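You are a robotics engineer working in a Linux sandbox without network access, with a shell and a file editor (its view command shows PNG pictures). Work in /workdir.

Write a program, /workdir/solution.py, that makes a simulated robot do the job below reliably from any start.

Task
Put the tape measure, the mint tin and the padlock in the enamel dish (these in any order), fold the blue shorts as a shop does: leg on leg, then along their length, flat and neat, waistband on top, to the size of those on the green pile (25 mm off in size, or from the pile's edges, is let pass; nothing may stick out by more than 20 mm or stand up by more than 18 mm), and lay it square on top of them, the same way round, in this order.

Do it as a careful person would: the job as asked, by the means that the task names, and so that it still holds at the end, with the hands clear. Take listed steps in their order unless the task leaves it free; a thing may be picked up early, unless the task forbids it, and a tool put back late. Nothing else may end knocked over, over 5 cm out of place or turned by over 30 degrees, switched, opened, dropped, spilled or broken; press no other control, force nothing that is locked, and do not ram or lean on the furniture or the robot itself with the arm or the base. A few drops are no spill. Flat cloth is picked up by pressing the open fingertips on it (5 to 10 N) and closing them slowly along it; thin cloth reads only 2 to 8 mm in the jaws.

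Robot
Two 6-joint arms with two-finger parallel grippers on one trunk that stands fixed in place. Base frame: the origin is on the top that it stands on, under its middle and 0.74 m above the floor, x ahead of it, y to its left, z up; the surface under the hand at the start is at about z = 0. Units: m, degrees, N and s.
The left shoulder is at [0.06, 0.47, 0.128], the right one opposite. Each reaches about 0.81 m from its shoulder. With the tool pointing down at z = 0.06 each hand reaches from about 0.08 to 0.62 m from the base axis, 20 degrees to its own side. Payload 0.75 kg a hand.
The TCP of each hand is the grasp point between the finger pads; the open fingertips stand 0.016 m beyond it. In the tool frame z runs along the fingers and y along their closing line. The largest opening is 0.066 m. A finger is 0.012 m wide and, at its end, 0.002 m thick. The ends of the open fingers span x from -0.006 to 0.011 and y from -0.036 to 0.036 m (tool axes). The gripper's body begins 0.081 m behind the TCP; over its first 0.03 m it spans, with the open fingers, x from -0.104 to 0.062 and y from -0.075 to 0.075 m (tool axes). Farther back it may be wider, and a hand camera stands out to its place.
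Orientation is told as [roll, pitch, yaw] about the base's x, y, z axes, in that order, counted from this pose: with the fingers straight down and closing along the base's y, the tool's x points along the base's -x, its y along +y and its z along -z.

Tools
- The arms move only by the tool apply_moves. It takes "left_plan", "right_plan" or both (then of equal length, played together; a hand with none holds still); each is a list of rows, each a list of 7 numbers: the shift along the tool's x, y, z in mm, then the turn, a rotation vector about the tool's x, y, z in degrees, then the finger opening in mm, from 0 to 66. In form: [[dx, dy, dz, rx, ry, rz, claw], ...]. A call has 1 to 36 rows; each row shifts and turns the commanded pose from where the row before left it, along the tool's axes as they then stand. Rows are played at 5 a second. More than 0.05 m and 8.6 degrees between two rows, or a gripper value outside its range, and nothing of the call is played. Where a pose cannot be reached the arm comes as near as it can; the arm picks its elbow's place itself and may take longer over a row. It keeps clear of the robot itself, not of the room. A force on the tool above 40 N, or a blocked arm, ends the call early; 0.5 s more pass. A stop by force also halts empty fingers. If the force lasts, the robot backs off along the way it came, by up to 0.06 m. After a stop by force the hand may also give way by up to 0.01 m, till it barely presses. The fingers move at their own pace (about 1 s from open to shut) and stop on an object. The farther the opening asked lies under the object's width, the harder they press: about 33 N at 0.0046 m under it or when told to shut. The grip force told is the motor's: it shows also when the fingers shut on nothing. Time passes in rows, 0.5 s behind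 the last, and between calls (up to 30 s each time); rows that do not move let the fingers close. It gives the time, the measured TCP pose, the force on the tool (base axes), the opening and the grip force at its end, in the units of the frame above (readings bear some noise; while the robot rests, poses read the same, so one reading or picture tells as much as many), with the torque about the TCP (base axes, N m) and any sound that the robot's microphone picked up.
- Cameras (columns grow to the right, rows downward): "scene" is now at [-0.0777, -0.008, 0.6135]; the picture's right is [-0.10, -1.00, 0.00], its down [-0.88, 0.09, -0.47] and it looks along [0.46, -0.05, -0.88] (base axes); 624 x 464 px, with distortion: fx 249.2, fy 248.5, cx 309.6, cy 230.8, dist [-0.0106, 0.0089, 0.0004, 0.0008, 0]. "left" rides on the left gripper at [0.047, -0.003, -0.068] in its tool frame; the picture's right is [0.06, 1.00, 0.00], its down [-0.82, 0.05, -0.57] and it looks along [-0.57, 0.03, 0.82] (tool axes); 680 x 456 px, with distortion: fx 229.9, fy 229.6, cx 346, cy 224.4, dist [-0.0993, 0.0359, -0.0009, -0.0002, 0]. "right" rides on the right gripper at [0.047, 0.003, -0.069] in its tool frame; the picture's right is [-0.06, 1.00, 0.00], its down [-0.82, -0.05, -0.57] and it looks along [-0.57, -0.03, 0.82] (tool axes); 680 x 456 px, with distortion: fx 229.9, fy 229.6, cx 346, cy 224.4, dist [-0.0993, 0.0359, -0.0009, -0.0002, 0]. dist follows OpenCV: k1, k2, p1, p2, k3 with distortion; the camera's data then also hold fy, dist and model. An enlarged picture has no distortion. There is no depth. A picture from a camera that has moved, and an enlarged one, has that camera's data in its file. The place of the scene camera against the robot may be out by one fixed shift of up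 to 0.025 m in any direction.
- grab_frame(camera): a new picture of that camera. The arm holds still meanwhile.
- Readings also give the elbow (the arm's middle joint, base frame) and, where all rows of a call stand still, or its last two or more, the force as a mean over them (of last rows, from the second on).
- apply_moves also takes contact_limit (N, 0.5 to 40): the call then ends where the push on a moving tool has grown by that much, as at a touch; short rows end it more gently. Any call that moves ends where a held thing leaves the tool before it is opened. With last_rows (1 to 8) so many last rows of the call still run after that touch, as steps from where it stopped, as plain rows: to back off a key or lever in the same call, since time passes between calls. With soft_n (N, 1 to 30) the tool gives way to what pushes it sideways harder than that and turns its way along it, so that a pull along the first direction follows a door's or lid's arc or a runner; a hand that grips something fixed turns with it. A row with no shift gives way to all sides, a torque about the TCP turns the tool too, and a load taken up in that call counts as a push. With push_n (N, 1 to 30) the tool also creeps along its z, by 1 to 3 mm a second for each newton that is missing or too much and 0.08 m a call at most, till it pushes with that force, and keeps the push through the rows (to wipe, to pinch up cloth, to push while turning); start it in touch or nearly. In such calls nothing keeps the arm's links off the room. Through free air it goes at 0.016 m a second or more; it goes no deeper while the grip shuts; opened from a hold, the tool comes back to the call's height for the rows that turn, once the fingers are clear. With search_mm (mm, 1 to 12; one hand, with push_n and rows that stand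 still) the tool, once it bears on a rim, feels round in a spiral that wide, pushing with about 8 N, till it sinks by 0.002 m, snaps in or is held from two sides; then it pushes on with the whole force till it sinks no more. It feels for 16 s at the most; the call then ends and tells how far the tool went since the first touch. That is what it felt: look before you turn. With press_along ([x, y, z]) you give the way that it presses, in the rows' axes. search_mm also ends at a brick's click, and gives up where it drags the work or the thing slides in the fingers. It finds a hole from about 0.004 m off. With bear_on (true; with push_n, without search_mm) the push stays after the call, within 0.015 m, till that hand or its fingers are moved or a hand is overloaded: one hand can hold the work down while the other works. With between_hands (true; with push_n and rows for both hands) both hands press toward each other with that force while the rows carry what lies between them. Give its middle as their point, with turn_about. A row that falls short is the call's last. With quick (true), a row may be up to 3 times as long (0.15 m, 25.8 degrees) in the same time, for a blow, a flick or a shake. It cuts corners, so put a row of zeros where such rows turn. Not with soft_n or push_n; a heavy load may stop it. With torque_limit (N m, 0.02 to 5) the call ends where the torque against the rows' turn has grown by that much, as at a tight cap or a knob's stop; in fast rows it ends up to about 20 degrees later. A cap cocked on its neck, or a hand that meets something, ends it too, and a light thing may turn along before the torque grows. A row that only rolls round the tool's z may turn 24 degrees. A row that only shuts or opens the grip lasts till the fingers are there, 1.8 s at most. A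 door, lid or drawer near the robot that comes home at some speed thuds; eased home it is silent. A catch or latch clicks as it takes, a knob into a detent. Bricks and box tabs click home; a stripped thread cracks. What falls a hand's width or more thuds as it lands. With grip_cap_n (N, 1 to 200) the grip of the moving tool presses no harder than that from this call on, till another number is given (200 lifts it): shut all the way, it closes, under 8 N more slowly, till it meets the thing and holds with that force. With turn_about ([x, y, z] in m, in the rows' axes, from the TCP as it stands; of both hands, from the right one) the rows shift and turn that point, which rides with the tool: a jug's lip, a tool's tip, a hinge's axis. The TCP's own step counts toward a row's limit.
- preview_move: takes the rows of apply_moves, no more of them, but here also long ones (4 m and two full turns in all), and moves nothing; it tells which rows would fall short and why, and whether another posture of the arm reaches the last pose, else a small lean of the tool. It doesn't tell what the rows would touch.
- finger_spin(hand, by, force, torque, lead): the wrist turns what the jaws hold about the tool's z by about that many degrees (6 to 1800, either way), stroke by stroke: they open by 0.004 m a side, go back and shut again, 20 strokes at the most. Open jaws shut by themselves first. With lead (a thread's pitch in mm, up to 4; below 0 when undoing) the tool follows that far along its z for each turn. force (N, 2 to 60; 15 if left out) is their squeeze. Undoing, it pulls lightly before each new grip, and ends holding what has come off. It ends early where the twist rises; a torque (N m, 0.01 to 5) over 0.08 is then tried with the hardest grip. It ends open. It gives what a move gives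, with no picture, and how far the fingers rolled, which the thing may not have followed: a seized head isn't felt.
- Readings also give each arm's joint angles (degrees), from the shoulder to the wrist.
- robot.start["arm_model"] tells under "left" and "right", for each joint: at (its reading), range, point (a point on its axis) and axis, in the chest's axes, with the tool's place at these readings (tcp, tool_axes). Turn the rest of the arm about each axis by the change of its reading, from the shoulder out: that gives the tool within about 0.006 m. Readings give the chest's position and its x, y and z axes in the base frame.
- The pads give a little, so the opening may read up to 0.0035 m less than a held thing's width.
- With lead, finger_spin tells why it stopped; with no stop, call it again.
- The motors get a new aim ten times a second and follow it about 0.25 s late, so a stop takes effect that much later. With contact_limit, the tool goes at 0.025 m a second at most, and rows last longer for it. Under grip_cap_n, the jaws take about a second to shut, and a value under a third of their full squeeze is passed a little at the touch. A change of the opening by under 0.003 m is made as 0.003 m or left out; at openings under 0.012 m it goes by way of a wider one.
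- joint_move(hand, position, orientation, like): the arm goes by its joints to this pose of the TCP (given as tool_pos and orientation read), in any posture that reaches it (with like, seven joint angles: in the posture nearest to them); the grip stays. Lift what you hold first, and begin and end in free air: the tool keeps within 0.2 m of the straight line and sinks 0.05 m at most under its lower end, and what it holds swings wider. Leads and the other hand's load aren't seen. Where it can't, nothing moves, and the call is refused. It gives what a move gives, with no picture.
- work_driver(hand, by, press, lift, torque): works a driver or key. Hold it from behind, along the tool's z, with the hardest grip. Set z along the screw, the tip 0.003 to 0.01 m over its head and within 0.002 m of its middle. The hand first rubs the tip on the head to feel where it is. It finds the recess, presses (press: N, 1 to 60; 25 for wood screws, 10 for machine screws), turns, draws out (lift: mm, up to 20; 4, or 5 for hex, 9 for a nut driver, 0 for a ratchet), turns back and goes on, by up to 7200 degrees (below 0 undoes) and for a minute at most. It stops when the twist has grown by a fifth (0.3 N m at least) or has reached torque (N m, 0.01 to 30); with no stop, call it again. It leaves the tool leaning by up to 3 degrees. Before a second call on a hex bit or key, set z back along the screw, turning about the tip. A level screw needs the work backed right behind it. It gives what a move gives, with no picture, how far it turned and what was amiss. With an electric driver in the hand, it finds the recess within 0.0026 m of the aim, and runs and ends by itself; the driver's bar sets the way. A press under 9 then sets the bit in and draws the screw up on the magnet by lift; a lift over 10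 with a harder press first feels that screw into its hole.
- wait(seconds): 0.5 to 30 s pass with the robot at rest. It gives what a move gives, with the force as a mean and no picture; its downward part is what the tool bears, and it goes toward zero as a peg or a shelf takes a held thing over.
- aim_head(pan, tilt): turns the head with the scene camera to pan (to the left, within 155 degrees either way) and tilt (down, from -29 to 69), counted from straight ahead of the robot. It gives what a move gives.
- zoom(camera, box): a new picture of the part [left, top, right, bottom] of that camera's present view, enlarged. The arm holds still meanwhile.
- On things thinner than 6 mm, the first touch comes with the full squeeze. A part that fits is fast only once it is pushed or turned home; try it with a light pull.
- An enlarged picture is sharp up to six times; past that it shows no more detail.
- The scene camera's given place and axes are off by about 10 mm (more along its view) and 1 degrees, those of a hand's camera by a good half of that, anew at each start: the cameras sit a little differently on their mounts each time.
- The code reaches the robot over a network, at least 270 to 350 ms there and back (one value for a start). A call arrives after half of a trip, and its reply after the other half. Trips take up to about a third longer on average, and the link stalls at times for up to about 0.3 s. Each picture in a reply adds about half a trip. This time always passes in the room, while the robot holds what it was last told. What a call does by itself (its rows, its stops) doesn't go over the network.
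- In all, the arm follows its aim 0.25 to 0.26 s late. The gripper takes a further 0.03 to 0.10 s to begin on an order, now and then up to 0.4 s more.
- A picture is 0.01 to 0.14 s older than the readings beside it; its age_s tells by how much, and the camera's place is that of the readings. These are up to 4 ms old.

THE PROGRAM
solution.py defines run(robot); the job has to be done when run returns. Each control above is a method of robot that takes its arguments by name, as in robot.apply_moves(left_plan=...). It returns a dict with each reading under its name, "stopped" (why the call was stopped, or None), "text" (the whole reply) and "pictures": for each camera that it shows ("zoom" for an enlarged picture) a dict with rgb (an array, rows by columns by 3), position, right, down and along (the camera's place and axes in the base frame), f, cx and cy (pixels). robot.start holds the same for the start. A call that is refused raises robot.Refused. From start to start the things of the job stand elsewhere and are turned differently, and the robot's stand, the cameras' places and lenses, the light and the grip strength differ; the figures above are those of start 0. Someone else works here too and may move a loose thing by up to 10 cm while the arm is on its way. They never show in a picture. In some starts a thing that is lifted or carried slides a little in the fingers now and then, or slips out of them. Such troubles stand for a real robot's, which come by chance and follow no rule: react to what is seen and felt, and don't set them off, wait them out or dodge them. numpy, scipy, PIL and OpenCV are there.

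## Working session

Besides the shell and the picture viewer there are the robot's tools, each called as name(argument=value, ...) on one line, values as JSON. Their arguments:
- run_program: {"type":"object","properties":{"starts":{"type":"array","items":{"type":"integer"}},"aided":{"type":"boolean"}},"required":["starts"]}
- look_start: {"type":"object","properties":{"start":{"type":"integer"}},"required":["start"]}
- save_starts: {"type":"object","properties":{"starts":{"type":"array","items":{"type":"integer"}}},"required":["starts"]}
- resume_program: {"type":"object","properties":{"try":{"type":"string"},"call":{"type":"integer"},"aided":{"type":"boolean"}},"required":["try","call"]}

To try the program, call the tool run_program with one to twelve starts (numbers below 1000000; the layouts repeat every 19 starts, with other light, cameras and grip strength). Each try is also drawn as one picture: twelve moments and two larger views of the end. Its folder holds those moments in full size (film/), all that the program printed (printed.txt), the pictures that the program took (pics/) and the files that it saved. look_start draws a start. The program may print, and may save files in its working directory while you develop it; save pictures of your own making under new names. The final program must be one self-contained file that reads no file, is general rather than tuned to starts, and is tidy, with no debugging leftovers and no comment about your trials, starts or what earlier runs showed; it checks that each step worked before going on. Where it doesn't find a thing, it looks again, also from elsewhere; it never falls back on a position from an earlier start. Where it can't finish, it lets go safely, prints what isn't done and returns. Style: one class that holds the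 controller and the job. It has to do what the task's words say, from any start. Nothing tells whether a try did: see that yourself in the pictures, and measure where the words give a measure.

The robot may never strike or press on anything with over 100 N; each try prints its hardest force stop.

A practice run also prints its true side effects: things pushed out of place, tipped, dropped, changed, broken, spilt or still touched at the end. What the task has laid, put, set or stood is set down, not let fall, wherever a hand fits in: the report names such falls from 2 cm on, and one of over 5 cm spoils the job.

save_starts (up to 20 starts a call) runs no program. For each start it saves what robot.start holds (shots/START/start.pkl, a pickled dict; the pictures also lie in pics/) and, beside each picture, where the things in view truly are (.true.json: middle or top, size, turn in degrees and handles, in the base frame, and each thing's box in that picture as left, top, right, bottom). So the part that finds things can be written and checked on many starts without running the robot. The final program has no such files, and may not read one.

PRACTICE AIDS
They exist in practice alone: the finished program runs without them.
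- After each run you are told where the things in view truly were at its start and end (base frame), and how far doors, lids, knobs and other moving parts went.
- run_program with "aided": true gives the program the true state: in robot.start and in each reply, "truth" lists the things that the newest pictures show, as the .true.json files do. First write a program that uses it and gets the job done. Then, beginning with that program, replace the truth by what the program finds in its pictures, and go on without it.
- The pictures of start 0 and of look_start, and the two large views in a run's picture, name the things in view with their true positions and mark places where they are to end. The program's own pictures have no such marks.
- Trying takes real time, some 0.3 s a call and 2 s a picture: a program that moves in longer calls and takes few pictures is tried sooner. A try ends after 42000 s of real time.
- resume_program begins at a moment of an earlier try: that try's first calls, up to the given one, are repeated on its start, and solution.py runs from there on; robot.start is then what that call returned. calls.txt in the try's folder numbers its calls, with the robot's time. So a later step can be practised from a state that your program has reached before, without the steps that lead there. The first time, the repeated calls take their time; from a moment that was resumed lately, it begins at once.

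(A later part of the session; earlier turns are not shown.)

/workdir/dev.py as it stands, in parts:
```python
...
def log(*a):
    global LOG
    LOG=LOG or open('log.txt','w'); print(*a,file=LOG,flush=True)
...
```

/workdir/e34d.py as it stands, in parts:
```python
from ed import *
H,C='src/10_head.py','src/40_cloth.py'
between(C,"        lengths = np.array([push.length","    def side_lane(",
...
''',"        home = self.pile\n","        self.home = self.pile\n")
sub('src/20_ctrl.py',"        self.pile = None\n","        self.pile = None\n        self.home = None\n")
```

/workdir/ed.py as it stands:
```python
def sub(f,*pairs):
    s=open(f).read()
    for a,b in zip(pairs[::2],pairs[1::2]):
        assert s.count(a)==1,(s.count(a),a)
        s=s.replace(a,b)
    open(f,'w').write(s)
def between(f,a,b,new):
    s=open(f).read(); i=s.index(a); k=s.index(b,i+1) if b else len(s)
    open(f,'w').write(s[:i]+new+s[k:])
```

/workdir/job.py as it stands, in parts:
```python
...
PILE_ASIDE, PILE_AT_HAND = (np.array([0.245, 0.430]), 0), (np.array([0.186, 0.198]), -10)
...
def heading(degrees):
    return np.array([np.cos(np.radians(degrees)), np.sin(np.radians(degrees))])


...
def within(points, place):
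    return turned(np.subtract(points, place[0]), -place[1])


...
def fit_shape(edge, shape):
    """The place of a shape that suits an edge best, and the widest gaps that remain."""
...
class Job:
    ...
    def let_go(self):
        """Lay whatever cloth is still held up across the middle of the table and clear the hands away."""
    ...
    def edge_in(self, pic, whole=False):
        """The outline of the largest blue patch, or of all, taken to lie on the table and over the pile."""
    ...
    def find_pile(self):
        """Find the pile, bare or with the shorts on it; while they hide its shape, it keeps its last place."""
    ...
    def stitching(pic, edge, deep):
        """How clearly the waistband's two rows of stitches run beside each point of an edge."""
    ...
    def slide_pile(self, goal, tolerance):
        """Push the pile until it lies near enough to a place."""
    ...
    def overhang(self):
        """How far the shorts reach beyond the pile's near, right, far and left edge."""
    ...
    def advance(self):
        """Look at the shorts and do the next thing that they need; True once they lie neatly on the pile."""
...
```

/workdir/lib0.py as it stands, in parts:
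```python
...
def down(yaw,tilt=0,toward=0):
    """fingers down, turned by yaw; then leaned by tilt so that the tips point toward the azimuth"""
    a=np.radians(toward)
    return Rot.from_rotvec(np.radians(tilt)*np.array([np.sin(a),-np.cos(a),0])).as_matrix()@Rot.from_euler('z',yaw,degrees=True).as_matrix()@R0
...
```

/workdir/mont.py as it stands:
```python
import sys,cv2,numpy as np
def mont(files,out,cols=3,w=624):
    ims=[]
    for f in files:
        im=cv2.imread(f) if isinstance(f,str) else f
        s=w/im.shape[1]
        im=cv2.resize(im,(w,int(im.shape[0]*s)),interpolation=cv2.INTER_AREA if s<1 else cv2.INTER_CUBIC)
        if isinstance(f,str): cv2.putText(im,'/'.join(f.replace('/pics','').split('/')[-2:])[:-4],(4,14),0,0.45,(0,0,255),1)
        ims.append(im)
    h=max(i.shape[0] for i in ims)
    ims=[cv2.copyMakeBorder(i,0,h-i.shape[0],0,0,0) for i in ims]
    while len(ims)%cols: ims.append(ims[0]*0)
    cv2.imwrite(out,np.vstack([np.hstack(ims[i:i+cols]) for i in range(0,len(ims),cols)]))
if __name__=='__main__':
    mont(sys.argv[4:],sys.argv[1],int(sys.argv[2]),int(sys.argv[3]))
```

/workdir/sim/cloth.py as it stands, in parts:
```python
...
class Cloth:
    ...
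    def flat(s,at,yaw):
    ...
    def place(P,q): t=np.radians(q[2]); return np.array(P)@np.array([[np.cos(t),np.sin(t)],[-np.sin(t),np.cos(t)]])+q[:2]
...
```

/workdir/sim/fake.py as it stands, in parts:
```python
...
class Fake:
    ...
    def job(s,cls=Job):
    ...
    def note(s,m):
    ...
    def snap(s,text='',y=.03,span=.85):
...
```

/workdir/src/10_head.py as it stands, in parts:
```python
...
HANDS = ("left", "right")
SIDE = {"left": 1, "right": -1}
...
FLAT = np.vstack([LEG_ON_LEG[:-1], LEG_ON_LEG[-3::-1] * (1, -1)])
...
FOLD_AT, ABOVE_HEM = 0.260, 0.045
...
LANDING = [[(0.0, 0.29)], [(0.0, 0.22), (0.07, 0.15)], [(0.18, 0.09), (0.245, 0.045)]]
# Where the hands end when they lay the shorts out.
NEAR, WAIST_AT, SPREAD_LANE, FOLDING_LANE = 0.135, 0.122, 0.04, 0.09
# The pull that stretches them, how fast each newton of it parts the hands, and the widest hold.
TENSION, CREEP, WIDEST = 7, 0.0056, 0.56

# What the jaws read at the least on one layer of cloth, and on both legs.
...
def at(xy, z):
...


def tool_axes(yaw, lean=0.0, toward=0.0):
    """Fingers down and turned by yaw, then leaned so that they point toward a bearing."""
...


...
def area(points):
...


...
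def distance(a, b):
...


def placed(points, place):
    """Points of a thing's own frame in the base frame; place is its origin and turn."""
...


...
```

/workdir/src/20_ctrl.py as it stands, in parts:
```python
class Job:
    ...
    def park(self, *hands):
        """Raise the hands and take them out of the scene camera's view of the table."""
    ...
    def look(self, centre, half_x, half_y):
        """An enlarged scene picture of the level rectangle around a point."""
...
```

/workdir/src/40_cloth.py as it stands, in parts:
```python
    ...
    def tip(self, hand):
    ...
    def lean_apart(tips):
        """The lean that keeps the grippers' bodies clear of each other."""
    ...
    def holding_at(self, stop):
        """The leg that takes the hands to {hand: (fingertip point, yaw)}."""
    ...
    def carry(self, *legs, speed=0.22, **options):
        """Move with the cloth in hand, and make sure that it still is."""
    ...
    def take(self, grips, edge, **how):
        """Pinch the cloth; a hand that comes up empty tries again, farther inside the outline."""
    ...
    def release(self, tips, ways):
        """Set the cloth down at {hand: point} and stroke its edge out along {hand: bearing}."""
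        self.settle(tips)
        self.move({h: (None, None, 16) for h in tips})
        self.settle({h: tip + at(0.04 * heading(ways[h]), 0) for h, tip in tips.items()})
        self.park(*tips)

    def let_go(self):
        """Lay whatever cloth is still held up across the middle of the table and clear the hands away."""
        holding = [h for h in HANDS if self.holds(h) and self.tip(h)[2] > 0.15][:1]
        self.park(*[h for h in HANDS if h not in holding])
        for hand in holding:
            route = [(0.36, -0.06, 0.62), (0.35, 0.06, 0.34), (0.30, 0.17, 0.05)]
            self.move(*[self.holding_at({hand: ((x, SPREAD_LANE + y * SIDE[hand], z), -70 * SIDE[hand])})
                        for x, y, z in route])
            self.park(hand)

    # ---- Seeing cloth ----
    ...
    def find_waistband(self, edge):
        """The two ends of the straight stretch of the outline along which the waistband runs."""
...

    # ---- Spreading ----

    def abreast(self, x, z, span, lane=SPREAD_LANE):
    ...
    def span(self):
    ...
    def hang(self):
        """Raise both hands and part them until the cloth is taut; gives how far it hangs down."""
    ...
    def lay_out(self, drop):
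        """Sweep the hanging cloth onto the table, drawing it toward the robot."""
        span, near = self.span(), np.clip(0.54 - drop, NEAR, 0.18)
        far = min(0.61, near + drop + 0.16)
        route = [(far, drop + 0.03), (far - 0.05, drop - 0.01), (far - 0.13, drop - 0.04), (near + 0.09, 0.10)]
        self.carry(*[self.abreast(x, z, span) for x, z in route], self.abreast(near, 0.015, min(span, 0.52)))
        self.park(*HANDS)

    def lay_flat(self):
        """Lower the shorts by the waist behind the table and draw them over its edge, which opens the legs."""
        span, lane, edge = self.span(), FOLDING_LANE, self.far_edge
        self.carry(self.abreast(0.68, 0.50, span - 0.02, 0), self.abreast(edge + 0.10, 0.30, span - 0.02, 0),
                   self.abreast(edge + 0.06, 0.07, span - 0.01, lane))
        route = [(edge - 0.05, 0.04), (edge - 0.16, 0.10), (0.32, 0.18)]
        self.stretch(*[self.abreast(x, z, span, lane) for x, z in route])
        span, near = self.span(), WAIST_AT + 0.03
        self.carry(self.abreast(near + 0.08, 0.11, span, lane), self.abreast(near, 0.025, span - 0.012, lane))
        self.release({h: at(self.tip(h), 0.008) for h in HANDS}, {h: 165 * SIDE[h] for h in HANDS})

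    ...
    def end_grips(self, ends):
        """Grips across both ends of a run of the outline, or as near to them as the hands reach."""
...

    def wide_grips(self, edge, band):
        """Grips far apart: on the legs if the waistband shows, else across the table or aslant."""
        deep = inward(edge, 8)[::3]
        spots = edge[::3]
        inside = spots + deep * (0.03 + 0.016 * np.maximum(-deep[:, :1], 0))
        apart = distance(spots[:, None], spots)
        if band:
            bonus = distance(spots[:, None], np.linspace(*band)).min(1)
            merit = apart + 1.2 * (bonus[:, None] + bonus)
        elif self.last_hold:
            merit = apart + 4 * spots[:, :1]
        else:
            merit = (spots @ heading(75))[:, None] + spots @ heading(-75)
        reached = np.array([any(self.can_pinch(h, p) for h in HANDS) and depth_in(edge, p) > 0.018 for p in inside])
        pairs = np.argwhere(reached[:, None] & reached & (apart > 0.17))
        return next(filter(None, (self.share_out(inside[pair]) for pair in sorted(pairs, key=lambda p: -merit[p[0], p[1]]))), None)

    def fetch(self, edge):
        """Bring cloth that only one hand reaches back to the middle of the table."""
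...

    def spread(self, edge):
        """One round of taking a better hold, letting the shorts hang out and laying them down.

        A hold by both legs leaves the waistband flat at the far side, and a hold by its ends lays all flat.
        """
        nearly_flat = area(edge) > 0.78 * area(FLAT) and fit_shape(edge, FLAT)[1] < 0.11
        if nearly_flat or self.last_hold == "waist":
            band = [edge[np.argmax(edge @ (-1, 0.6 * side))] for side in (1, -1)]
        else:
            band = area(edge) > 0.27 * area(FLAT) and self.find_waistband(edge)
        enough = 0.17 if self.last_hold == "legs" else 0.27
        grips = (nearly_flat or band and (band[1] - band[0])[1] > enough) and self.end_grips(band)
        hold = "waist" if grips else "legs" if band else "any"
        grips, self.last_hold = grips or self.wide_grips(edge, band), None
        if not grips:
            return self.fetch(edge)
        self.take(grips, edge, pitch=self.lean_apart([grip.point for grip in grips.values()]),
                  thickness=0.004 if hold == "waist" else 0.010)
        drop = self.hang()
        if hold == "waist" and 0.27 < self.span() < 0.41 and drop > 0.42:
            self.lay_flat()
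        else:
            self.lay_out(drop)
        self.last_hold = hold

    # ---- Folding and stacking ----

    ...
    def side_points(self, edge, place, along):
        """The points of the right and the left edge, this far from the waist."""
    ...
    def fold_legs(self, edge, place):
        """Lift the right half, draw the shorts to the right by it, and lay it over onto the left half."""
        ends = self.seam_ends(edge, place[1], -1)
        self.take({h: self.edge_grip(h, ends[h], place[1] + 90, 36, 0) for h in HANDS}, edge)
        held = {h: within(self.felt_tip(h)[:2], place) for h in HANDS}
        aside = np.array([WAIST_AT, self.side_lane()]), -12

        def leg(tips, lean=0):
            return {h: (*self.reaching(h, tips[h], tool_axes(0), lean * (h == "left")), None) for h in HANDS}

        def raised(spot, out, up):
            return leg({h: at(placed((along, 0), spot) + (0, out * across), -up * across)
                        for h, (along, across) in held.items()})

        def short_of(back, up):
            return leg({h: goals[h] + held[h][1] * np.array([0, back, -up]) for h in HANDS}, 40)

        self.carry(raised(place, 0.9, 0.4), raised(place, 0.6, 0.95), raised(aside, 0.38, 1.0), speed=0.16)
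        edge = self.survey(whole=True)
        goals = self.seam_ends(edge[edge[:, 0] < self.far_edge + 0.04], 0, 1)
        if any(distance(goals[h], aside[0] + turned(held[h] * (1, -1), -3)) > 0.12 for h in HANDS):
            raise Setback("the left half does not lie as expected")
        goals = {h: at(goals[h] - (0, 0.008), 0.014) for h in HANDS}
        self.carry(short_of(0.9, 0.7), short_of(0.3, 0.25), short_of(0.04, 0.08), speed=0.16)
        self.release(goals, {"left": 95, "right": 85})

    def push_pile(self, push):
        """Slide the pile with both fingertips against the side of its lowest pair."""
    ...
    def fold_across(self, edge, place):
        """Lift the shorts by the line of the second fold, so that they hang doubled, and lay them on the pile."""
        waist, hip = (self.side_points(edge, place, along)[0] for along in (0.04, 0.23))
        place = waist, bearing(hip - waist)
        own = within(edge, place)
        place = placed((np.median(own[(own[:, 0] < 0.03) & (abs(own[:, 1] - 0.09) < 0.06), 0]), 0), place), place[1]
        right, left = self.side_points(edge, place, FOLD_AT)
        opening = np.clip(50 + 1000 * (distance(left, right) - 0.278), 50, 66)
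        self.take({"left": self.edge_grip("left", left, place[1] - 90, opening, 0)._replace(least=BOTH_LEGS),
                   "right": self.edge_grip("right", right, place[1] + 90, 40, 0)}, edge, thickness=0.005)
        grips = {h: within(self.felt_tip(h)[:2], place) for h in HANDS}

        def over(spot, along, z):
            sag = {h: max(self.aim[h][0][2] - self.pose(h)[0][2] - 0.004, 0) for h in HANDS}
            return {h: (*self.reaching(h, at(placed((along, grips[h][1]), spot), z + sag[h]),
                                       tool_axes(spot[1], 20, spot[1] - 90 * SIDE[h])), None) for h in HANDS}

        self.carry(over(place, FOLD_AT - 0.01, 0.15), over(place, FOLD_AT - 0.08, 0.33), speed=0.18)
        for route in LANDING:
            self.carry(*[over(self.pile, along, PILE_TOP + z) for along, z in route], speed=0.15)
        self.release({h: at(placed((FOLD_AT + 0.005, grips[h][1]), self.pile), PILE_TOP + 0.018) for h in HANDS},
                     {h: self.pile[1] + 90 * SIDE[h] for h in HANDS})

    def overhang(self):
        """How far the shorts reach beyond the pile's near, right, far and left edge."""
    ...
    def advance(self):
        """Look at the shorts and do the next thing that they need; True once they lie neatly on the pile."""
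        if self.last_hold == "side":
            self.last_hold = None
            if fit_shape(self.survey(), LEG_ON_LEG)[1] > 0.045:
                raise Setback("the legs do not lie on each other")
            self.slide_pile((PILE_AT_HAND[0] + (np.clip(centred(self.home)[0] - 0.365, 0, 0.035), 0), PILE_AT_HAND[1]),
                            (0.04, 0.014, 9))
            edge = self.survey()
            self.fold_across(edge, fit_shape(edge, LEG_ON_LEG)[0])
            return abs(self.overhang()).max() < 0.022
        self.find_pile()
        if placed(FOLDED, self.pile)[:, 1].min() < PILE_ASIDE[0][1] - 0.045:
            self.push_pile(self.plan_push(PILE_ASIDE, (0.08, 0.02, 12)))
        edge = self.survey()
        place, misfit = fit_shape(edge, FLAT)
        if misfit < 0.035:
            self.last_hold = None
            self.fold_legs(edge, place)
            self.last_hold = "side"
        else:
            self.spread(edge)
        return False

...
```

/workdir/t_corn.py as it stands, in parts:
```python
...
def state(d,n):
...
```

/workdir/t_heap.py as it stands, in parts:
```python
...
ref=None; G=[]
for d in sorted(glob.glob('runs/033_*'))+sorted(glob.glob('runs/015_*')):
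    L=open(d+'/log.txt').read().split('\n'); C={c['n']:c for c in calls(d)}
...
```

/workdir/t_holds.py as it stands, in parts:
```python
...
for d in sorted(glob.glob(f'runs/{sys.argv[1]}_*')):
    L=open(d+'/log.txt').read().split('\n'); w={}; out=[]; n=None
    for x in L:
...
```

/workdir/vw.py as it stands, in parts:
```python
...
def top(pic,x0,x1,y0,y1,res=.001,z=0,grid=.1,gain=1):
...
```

View /workdir/v/a.png

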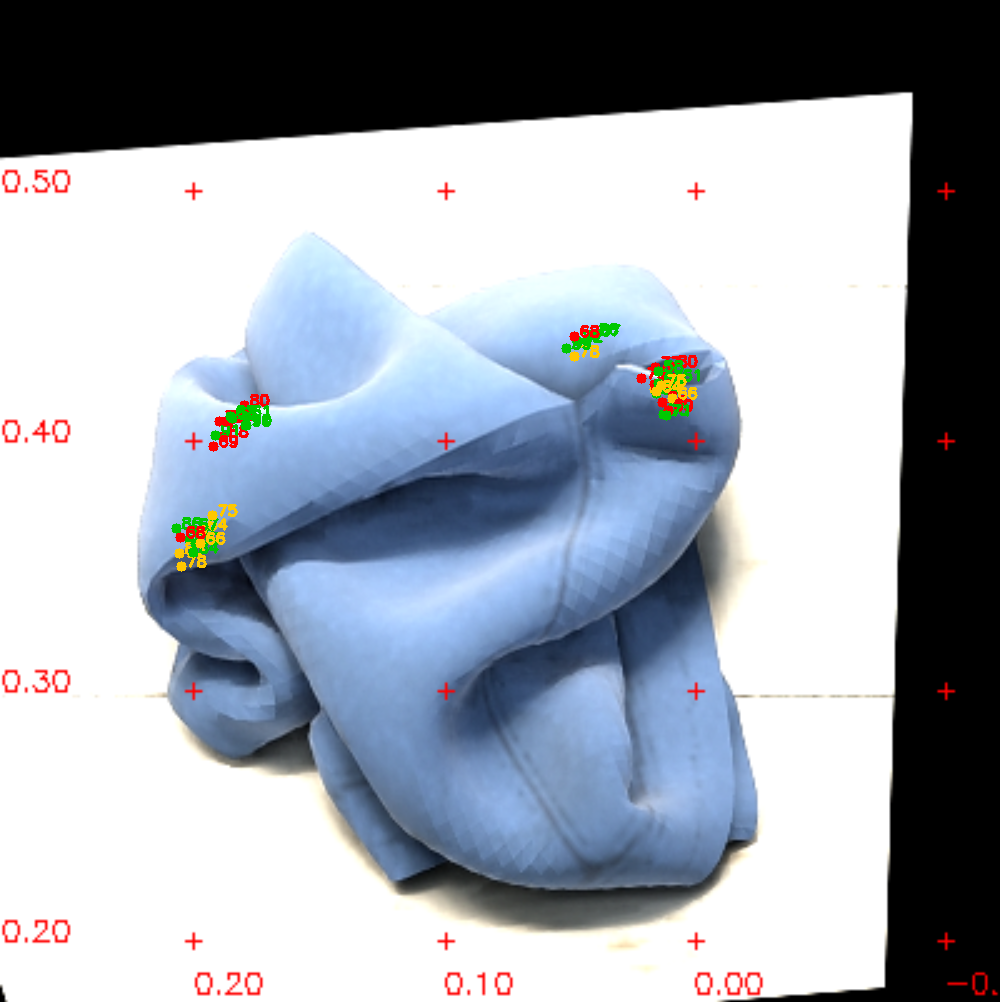

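```bash
cd /workdir; export OMP_NUM_THREADS=1; python t_corn.py 033_start86#186 033_start86#209 033_start86#226@.045 033_start76#186 033_start76#208 033_start76#225@.045 033_start79#133 033_start79#155 033_start79#172@.045
```

```text
(no output)
```

View /workdir/v/a.png

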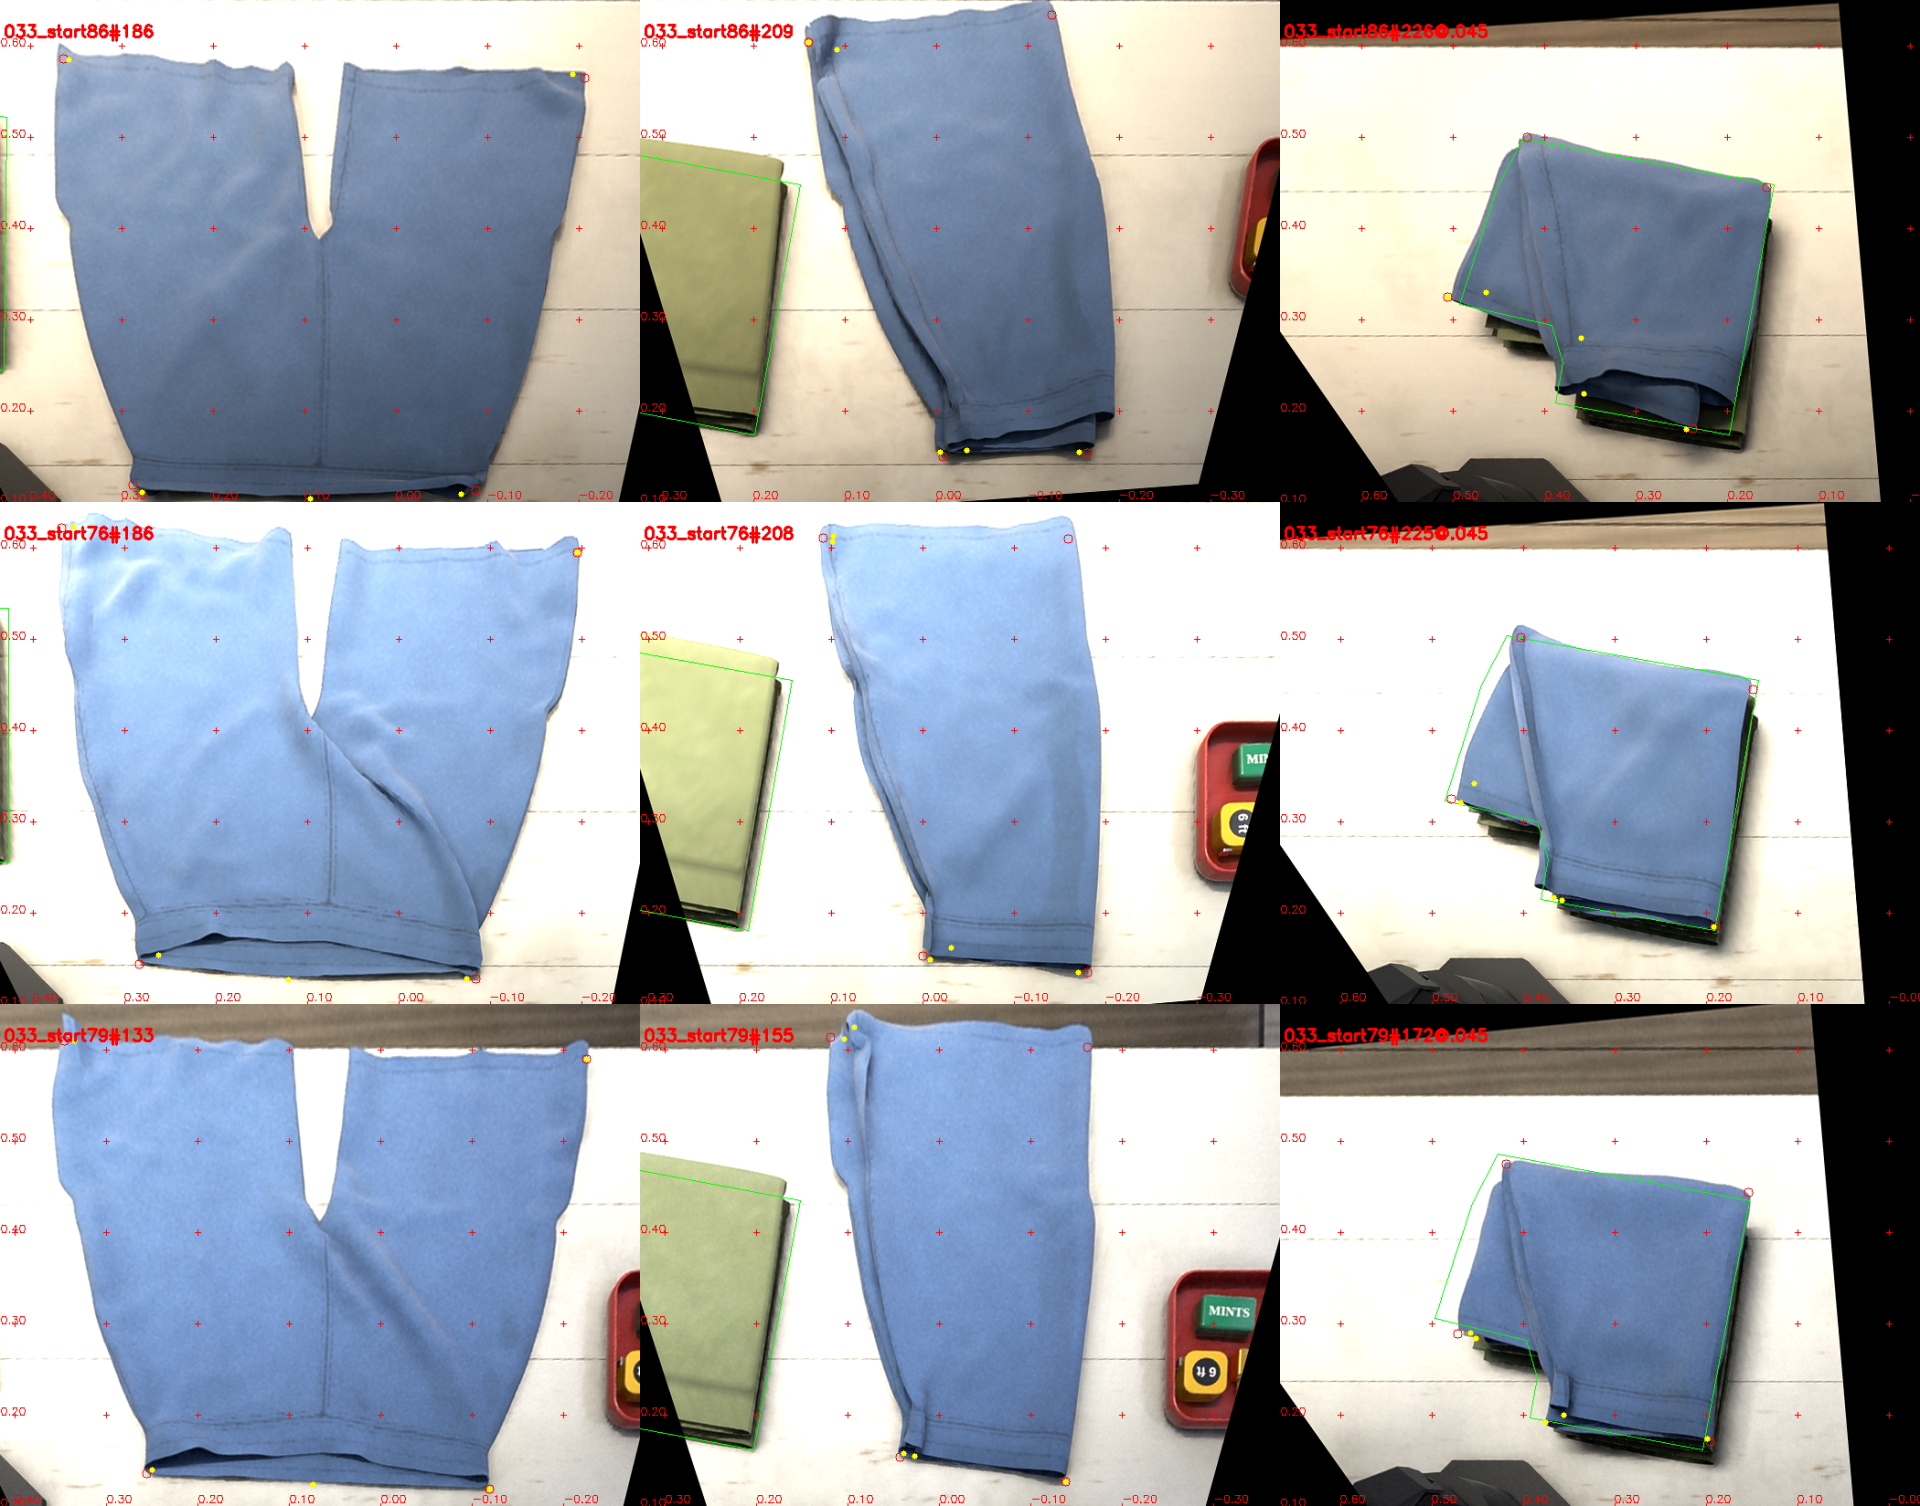

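```bash
cd /workdir; cat > t_face.py <<'EOF'
import glob,re
from t_corn import *
ims=[]
for d in sorted(glob.glob('runs/033_*')+glob.glob('runs/015_*')+glob.glob('runs/031_*')+glob.glob('runs/03[4-9]_*')):
    L=open(d+'/log.txt').read().split('\n')
    for x in L:
        m=re.match(r'#(\d+) survey \S*zoom',x)
        if not m: continue
        try: t=eval(x.split(None,3)[3])
        except Exception: continue
        if not(max(t[0][2][0],t[0][3][0])<.2 and min(t[0][0][0],t[0][1][0])>.45 and abs(t[0][2][1]-t[0][3][1])>.25): continue
        j,c,pic=state(d[5:],int(m[1])); edge=j.edge_in(pic); place,mis=fit_shape(edge,FLAT); own=within(edge,place)
        mid=edge[(own[:,0]<.06)&(abs(own[:,1])<.09)]; deep=np.tile(heading(place[1]),(len(mid),1))
        sc=[1000*np.median(j.stitching(pic,mid+s*deep,deep)) for s in np.arange(-.02,.061,.01)]
        up=t[0][0][1]>t[0][1][1]
        print(d[5:],m[1],'mis %.3f'%mis,'order',up,'neck z',t[1][2],np.round(sc))
        p=place[0]; im=top(pic,p[0]-.03,p[0]+.14,p[1]-.23,p[1]+.23,z=.005,gain=1.4); cv2.putText(im,f'{d[-2:]}#{m[1]} {up}',(4,30),0,.6,(0,0,255),2); ims.append(im)
mont(ims,'v/a.png',4,480)
EOF
export OMP_NUM_THREADS=1; python t_face.py
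```

```text
015_start57 141 mis 0.082 order False neck z 0.018 [ 0. 13. 31. 28. 23. 31.  9.  6.  5.]
015_start57 154 mis 0.077 order False neck z 0.007 [ 0.  0.  8. 31. 21.  6.  7.  6.  5.]
015_start58 127 mis 0.041 order False neck z 0.008 [ 2. 27. 27.  2. 27. 28.  5.  3.  3.]
015_start59 112 mis 0.044 order False neck z 0.011 [ 0.  0. 22. 27. 11.  8.  6.  4.  2.]
015_start61 103 mis 0.052 order False neck z 0.006 [ 0. 15. 14.  0. 11. 30. 27.  4.  4.]
015_start62 104 mis 0.014 order False neck z 0.002 [ 0.  1.  7. 25. 26.  7.  5.  4.  3.]
015_start64 117 mis 0.046 order False neck z 0.002 [ 0. 18. 18.  4.  0. 20. 14.  9.  8.]
015_start64 125 mis 0.041 order False neck z 0.002 [ 0. 18. 18.  5.  0. 17. 14.  6.  5.]
015_start66 134 mis 0.015 order False neck z 0.008 [ 0. 25. 25.  0. 30. 29.  7.  5.  5.]
015_start67 104 mis 0.040 order False neck z 0.008 [ 0. 16. 16.  0.  9. 29. 28.  5.  4.]
015_start68 160 mis 0.051 order False neck z 0.008 [ 0. 21. 21.  1. 27. 27.  4.  3.  3.]
015_start71 104 mis 0.049 order False neck z 0.01 [ 0. 10. 27. 30. 15. 27. 29.  7.  5.]
015_start75 120 mis 0.029 order False neck z 0.004 [ 0.  2.  4. 27. 27.  7.  6.  6.  3.]
031_start62 105 mis 0.014 order False neck z 0.002 [ 0.  1.  8. 26. 27.  8.  6.  5.  3.]
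031_start62 121 mis 0.016 order False neck z 0.002 [ 5.  0.  0. 28. 29.  6.  5.  5.  4.]
033_start76 186 mis 0.024 order False neck z 0.004 [ 0. 21. 21.  3.  0. 27. 27.  5.  3.]
033_start77 132 mis 0.019 order False neck z 0.004 [ 0. 20. 21.  7. 30. 28.  6.  6.  5.]
033_start78 115 mis 0.025 order False neck z 0.002 [ 0. 27. 26.  0. 24. 27.  6.  4.  4.]
033_start79 133 mis 0.020 order False neck z 0.003 [ 0. 20. 20.  1. 25. 23.  6.  5.  4.]
033_start83 110 mis 0.026 order False neck z 0.002 [ 0. 22. 22.  2.  0. 29. 29.  4.  4.]
033_start84 122 mis 0.021 order False neck z 0.002 [ 0. 29. 29.  0. 29. 29.  7.  6.  6.]
033_start86 115 mis 0.028 order False neck z 0.013 [ 0. 22. 22.  0. 23. 25.  6.  6.  5.]
033_start86 186 mis 0.020 order True neck z 0.012 [ 0. 12. 12.  4.  4.  1.  2.  3.  2.]
033_start90 129 mis 0.018 order False neck z 0.011 [ 0. 11. 19. 27. 27.  6.  5.  4.  3.]
033_start90 136 mis 0.211 order False neck z 0.008 [0. 0. 0. 0. 0. 0. 2. 1. 1.]
033_start91 115 mis 0.017 order False neck z 0.007 [ 0.  8.  7. 17. 19. 19. 26. 14.  3.]
```

View /workdir/v/a.png

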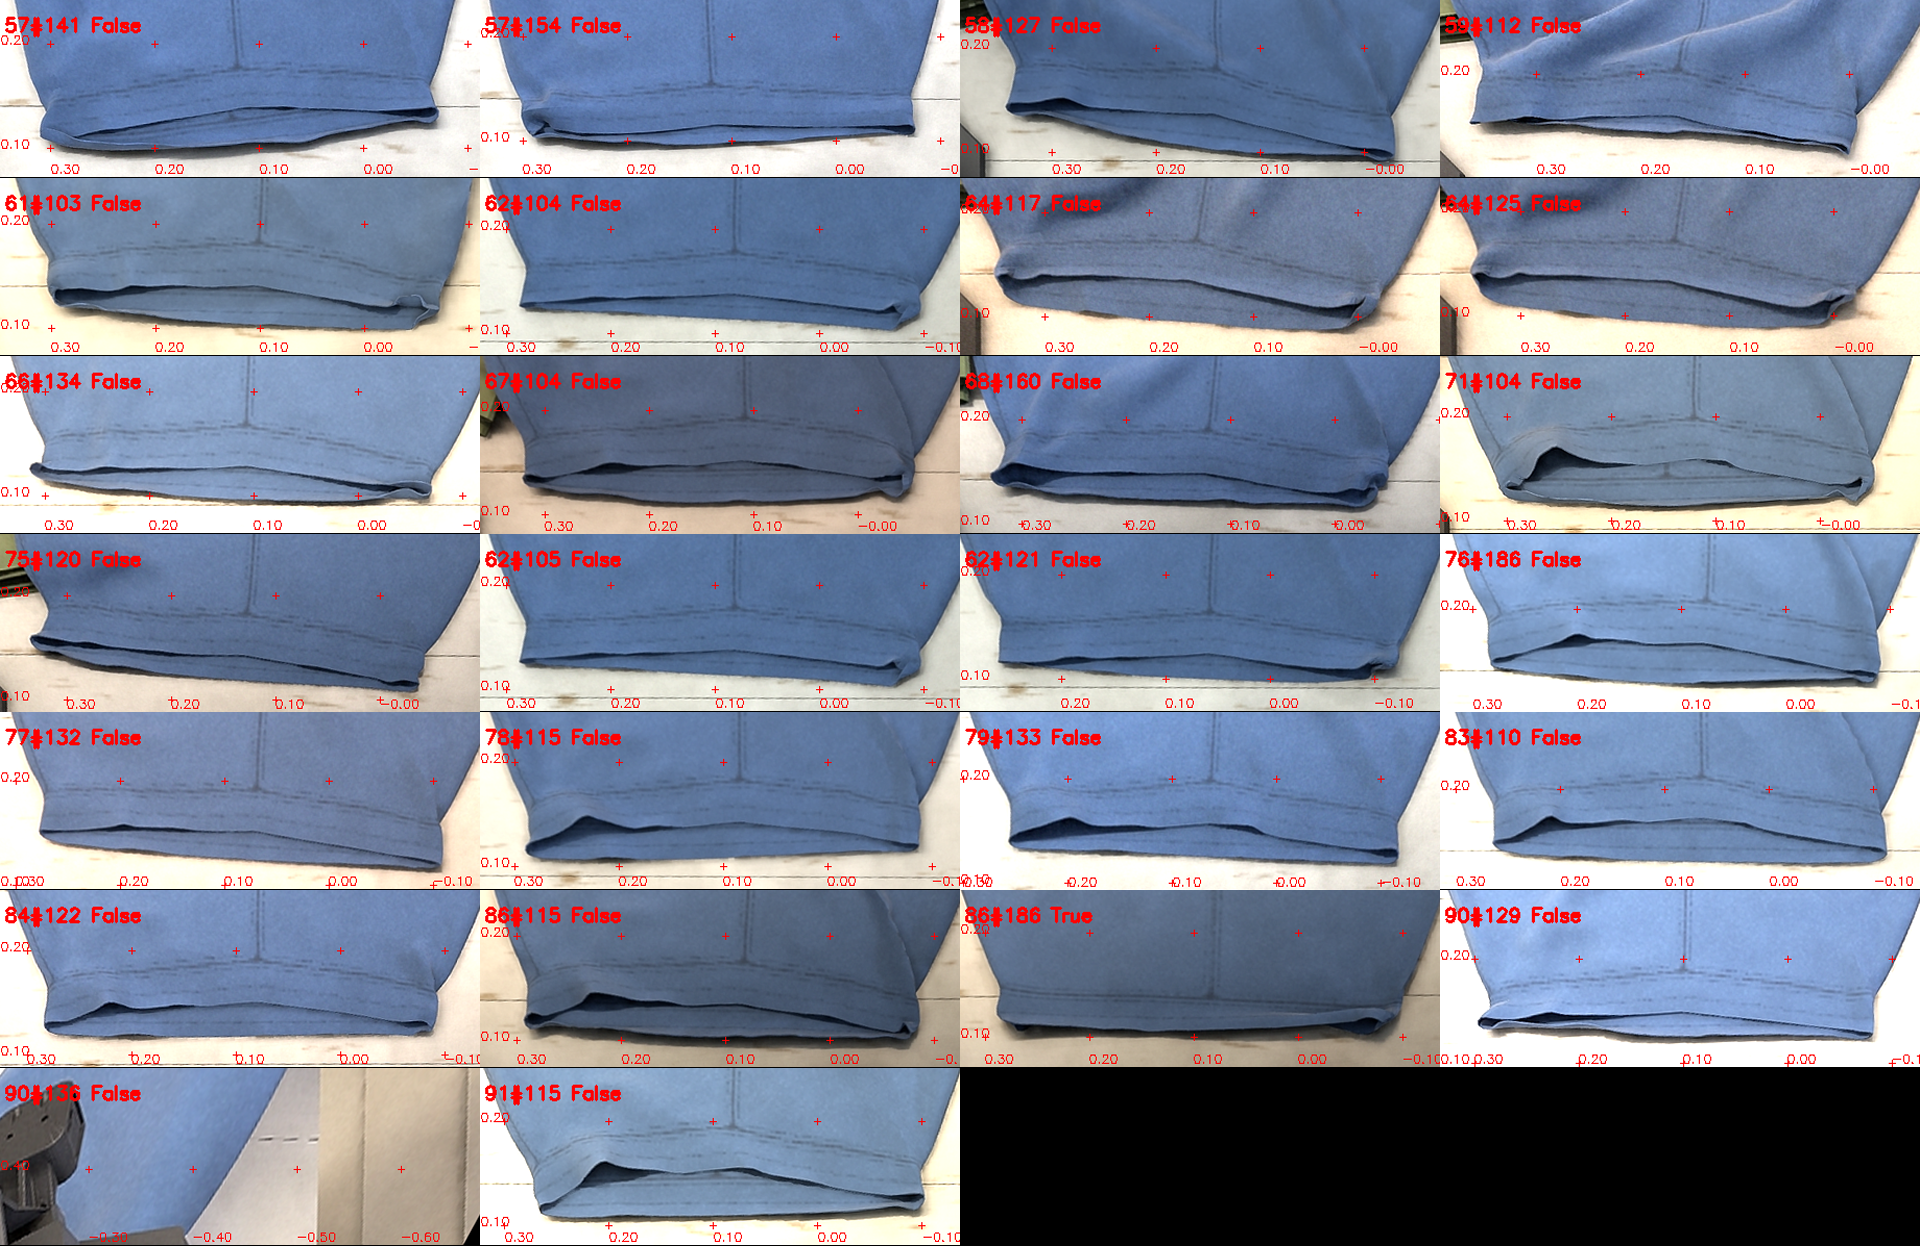

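```bash
cd /workdir; grep -h -A1 "find_waistband" runs/033_*/log.txt | python -c "
import sys,re,numpy as np
L=sys.stdin.read().split('\n')
for a,b in zip(L,L[1:]):
    v=[float(x) for x in re.findall(r'-?\d\.\d*',a)]
    if 'find_w' in a and len(v)==4: print('%.2f/%.2f%s'%(v[3]-v[1],np.hypot(v[3]-v[1],v[2]-v[0]),b[4:5]),end=' ')
"; cat > e34e.py <<'EOF'
from ed import *
H,K,T,C='src/10_head.py','src/20_ctrl.py','src/30_things.py','src/40_cloth.py'
sub(K,"        self.last_hold = None\n","        self.last_hold = None\n        self.laid = []\n")
sub(H,"# Where the hands end when","""# How far each hand leans inward meanwhile, so that the pinched edge does not curl up.
FOLD_LEAN = {"left": 55, "right": 20}
FOLD_SKEW, FOLD_OPENING = 0.0, 50
# Where the hands end when""")
sub(C,"    # ---- Spreading ----\n",'''    def face_up(self, edge, place):
        """Whether the spread shorts show their front, whose waistband lies short of the back's."""
        own = within(edge, place)
        middle = edge[(own[:, 0] < 0.1) & (abs(own[:, 1]) < 0.09)]
        deep = np.tile(heading(place[1]), (len(middle), 1))
        pic = self.look(at(placed((0.08, 0), place), 0), 0.16, 0.22)
        return len(middle) == 0 or any(np.median(self.stitching(pic, middle + short * deep, deep)) > 0.013
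                                       for short in np.arange(0.014, 0.05, 0.008))

    # ---- Spreading ----
''',
"    def lay_flat(self):",'''    def lay_across(self):
        """Lay the shorts with the waist to the right, so that the hands take it the other way round next."""
        half = self.span() / 2 * heading(ACROSS + 90)
        route = [(0.38, 0.12, 0.50), (0.37, 0.12, 0.40), (0.35, 0.06, 0.20), (0.33, -0.08, 0.04)]
        self.carry(*[self.holding_at({"left": (at((x, y) + half, z), -135), "right": (at((x, y) - half, z), 10)})
                     for x, y, z in route])
        self.park(*HANDS)

    def lay_flat(self):''',
"    def wide_grips(self, edge, band):",'''    def times_held(self, point):
        """In how many rounds in a row the cloth that lies at a point has been held."""
        return max([times for spot, times in self.laid if distance(point, spot) < 0.12], default=0)

    def wide_grips(self, edge, band):''',
"        reached = np.array([any(self.can_pinch",'''        stale = np.array([max(self.times_held(p) - 1, 0) for p in inside])
        merit -= 0.15 * (stale[:, None] + stale)
        reached = np.array([any(self.can_pinch''',
"0.04 * heading(ways[h])","0.048 * heading(ways[h])",
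"PILE_TOP + 0.018) for h","PILE_TOP + 0.020) for h",
"tool_axes(spot[1], 20, spot[1] - 90 * SIDE[h])","tool_axes(spot[1], FOLD_LEAN[h], spot[1] - 90 * SIDE[h])",
"""        right, left = self.side_points(edge, place, FOLD_AT)
        opening = np.clip(50 + 1000 * (distance(left, right) - 0.278), 50, 66)
""","""        right, left = (self.side_points(edge, place, FOLD_AT + side * FOLD_SKEW)[i] for i, side in enumerate((-1, 1)))
        opening = np.clip(FOLD_OPENING + 1000 * (distance(left, right) - 0.278), FOLD_OPENING, 66)
""",
"placed((along, grips[h][1]), spot)","placed((along + SIDE[h] * FOLD_SKEW, grips[h][1]), spot)",
"placed((FOLD_AT + 0.005, grips[h][1]), self.pile)","placed((FOLD_AT + 0.005 + SIDE[h] * FOLD_SKEW, grips[h][1]), self.pile)",
"        if misfit < 0.035:\n","        if misfit < 0.035 and self.face_up(edge, place):\n",
"            self.spread(edge)\n","            self.spread(edge, place, misfit)\n")
sub(H,"NEAR, WAIST_AT, SPREAD_LANE, FOLDING_LANE = 0.135, 0.122, 0.04, 0.09\n","NEAR, WAIST_AT, SPREAD_LANE, FOLDING_LANE = 0.135, 0.122, 0.04, 0.09\n# The way that the waist faces when the shorts are laid across the table.\nACROSS = -105\n")
between(C,"    def spread(self","    # ---- Folding",'''    def spread(self, edge, place, misfit):
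        """One round of taking a better hold, letting the shorts hang out and laying them down.

        A hold by both legs leaves the waistband flat at the far side, and a hold by its ends lays all flat.
        """
        nearly_flat, across = area(edge) > 0.78 * area(FLAT) and misfit < 0.11, self.last_hold == "across"
        face_down = nearly_flat and not across and not self.face_up(edge, place)
        if nearly_flat or across or self.last_hold == "waist":
            band = [edge[np.argmax(edge @ heading((ACROSS if across else 180) + turn))] for turn in (-31, 31)]
        else:
            band = area(edge) > 0.27 * area(FLAT) and self.find_waistband(edge)
        grips = (nearly_flat or across or band and (band[1] - band[0])[1] > 0.26) and self.end_grips(band)
        hold = "waist" if grips else "legs" if band else "any"
        grips, self.last_hold = grips or self.wide_grips(edge, band), None
        if not grips:
            return self.fetch(edge)
        times, self.laid = {h: 1 + self.times_held(grips[h].point) for h in HANDS}, []
        self.take(grips, edge, pitch=self.lean_apart([grip.point for grip in grips.values()]),
                  thickness=0.004 if hold == "waist" else 0.010)
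        drop = self.hang()
        if not (hold == "waist" and 0.27 < self.span() < 0.41 and drop > 0.42):
            self.lay_out(drop)
            self.laid = [(self.tip(h)[:2], times[h]) for h in HANDS]
        elif face_down:
            self.lay_across()
            hold = "across"
        else:
            self.lay_flat()
        self.park(*HANDS)
        self.last_hold = hold

''')
sub(C,"""min(span, 0.52)))
        self.park(*HANDS)
""","""min(span, 0.52)))
""","""                     for x, y, z in route])
        self.park(*HANDS)
""","""                     for x, y, z in route])
""","        self.park(*tips)\n","",
'''        self.release(goals, {"left": 95, "right": 85})
''','''        self.release(goals, {"left": 95, "right": 85})
        self.park(*HANDS)
''','''{h: self.pile[1] + 90 * SIDE[h] for h in HANDS})
''','''{h: self.pile[1] + 90 * SIDE[h] for h in HANDS})
        self.park(*HANDS)
''')
EOF
python e34e.py && sh build.sh && echo && cat sim/p1.py
```

```text
0.14/0.15w 0.15/0.19w 0.31/0.31e 0.15/0.16w 0.36/0.36e 0.32/0.32e 0.16/0.16w 0.31/0.31e 0.15/0.16w 0.21/0.21e 0.20/0.35w 0.34/0.34e 0.32/0.32e 0.29/0.29e 0.15/0.16w -0.19/0.22w 0.34/0.34e 0.15/0.16w 0.21/0.21e 0.10/0.23w -0.01/0.36w 0.20/0.23w 0.35/0.35e 0.29/0.29e 
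"""whole folding from flat: p1.py LAYOUTS"""
from fake import *
from multiprocessing import Pool
import traceback,time
def run(k):
    r=Fake(k,k,soft=.3,sub=5,c=.013); j=r.job(); c=r.c; t0=time.time()
    c.flat((-.55,-.5),0)
    try:
        j.find_pile(); home=j.pile; j.slide_pile(PILE_ASIDE)
        c.flat((.112,.1),r.rng.uniform(-4,4))
        for n in range(4):
            try:
                if j.advance(): r.note('done'); break
            except Setback as e: r.note(str(e)); j.let_go()
            r.snap(f'{k} top {c.x[:,2].max():.3f}\nL{r.uv.get("left")}\nR{r.uv.get("right")}',.2)
            if n==1: print(j.overhang()); break
        print(j.slide_pile(home,True)); r.snap('',.4); print(np.round(np.subtract(c.pile,r.L['pile']),3))
    except Exception: traceback.print_exc()
    print(k,round(r.t),round(time.time()-t0),r.notes,flush=True)
    return (r.film+[r.film[0]*0]*4)[:4]
mont(sum(Pool(2).map(run,map(int,sys.argv[1:]),1),[]),'/workdir/v/a.png',4,400)
```

```bash
cd /workdir && cat > sim/p1.py <<'EOF'
"""whole folding from flat: p1.py LAYOUTS (negative = turn round)"""
from fake import *
from multiprocessing import Pool
import traceback,time
def run(k):
    up=k>=0; k=abs(k); r=Fake(k,k,soft=.3,sub=5,c=.013); j=r.job(); c=r.c; t0=time.time()
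    c.flat((-.55,-.5),0); j.face_up=lambda *a:up
    try:
        j.find_pile(); j.home=j.pile; j.slide_pile(PILE_ASIDE,(.08,.02,12))
        c.flat((.112,.1),r.rng.uniform(-4,4))
        for n in range(2):
            try:
                if j.advance(): r.note('done')
            except Setback as e: r.note(str(e)); j.let_go()
            r.snap(f'{k} top {c.x[:,2].max():.3f} {j.last_hold}\nL{r.uv.get("left")}\nR{r.uv.get("right")}',.2)
        if up: print(j.overhang()); j.slide_pile(j.home,(.024,.024,13)); r.snap('',.4); print(np.round(np.subtract(c.pile,r.L['pile']),3))
    except Exception: traceback.print_exc()
    print(k,round(r.t),round(time.time()-t0),r.notes,flush=True)
    return (r.film+[r.film[0]*0]*3)[:3]
mont(sum(Pool(2).map(run,map(int,sys.argv[1:]),1),[]),'/workdir/v/a.png',6,330)
EOF
cd sim && export OMP_NUM_THREADS=1 && CONE=8 python p1.py 0 18 -1 -4
```

```text
[-0.0193353  -0.01159685  0.05039921 -0.02757196]
[-1.300e-02  3.000e-03 -6.315e+00]
0 130 42 ['87 taut', '93 taut']
[-0.00837157 -0.00329467  0.03602498 -0.02810887]
[0.011 0.012 1.527]
18 132 46 ['6 left tip hits ground', '37 right body hits ground', '80 left tip hits ground', '101 taut', '106 taut', '125 left tip hits ground']
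1 82 43 ['32 taut', '74 right near post']
4 85 42 ['48 left near post', '52 left near post', '57 left near post']
```

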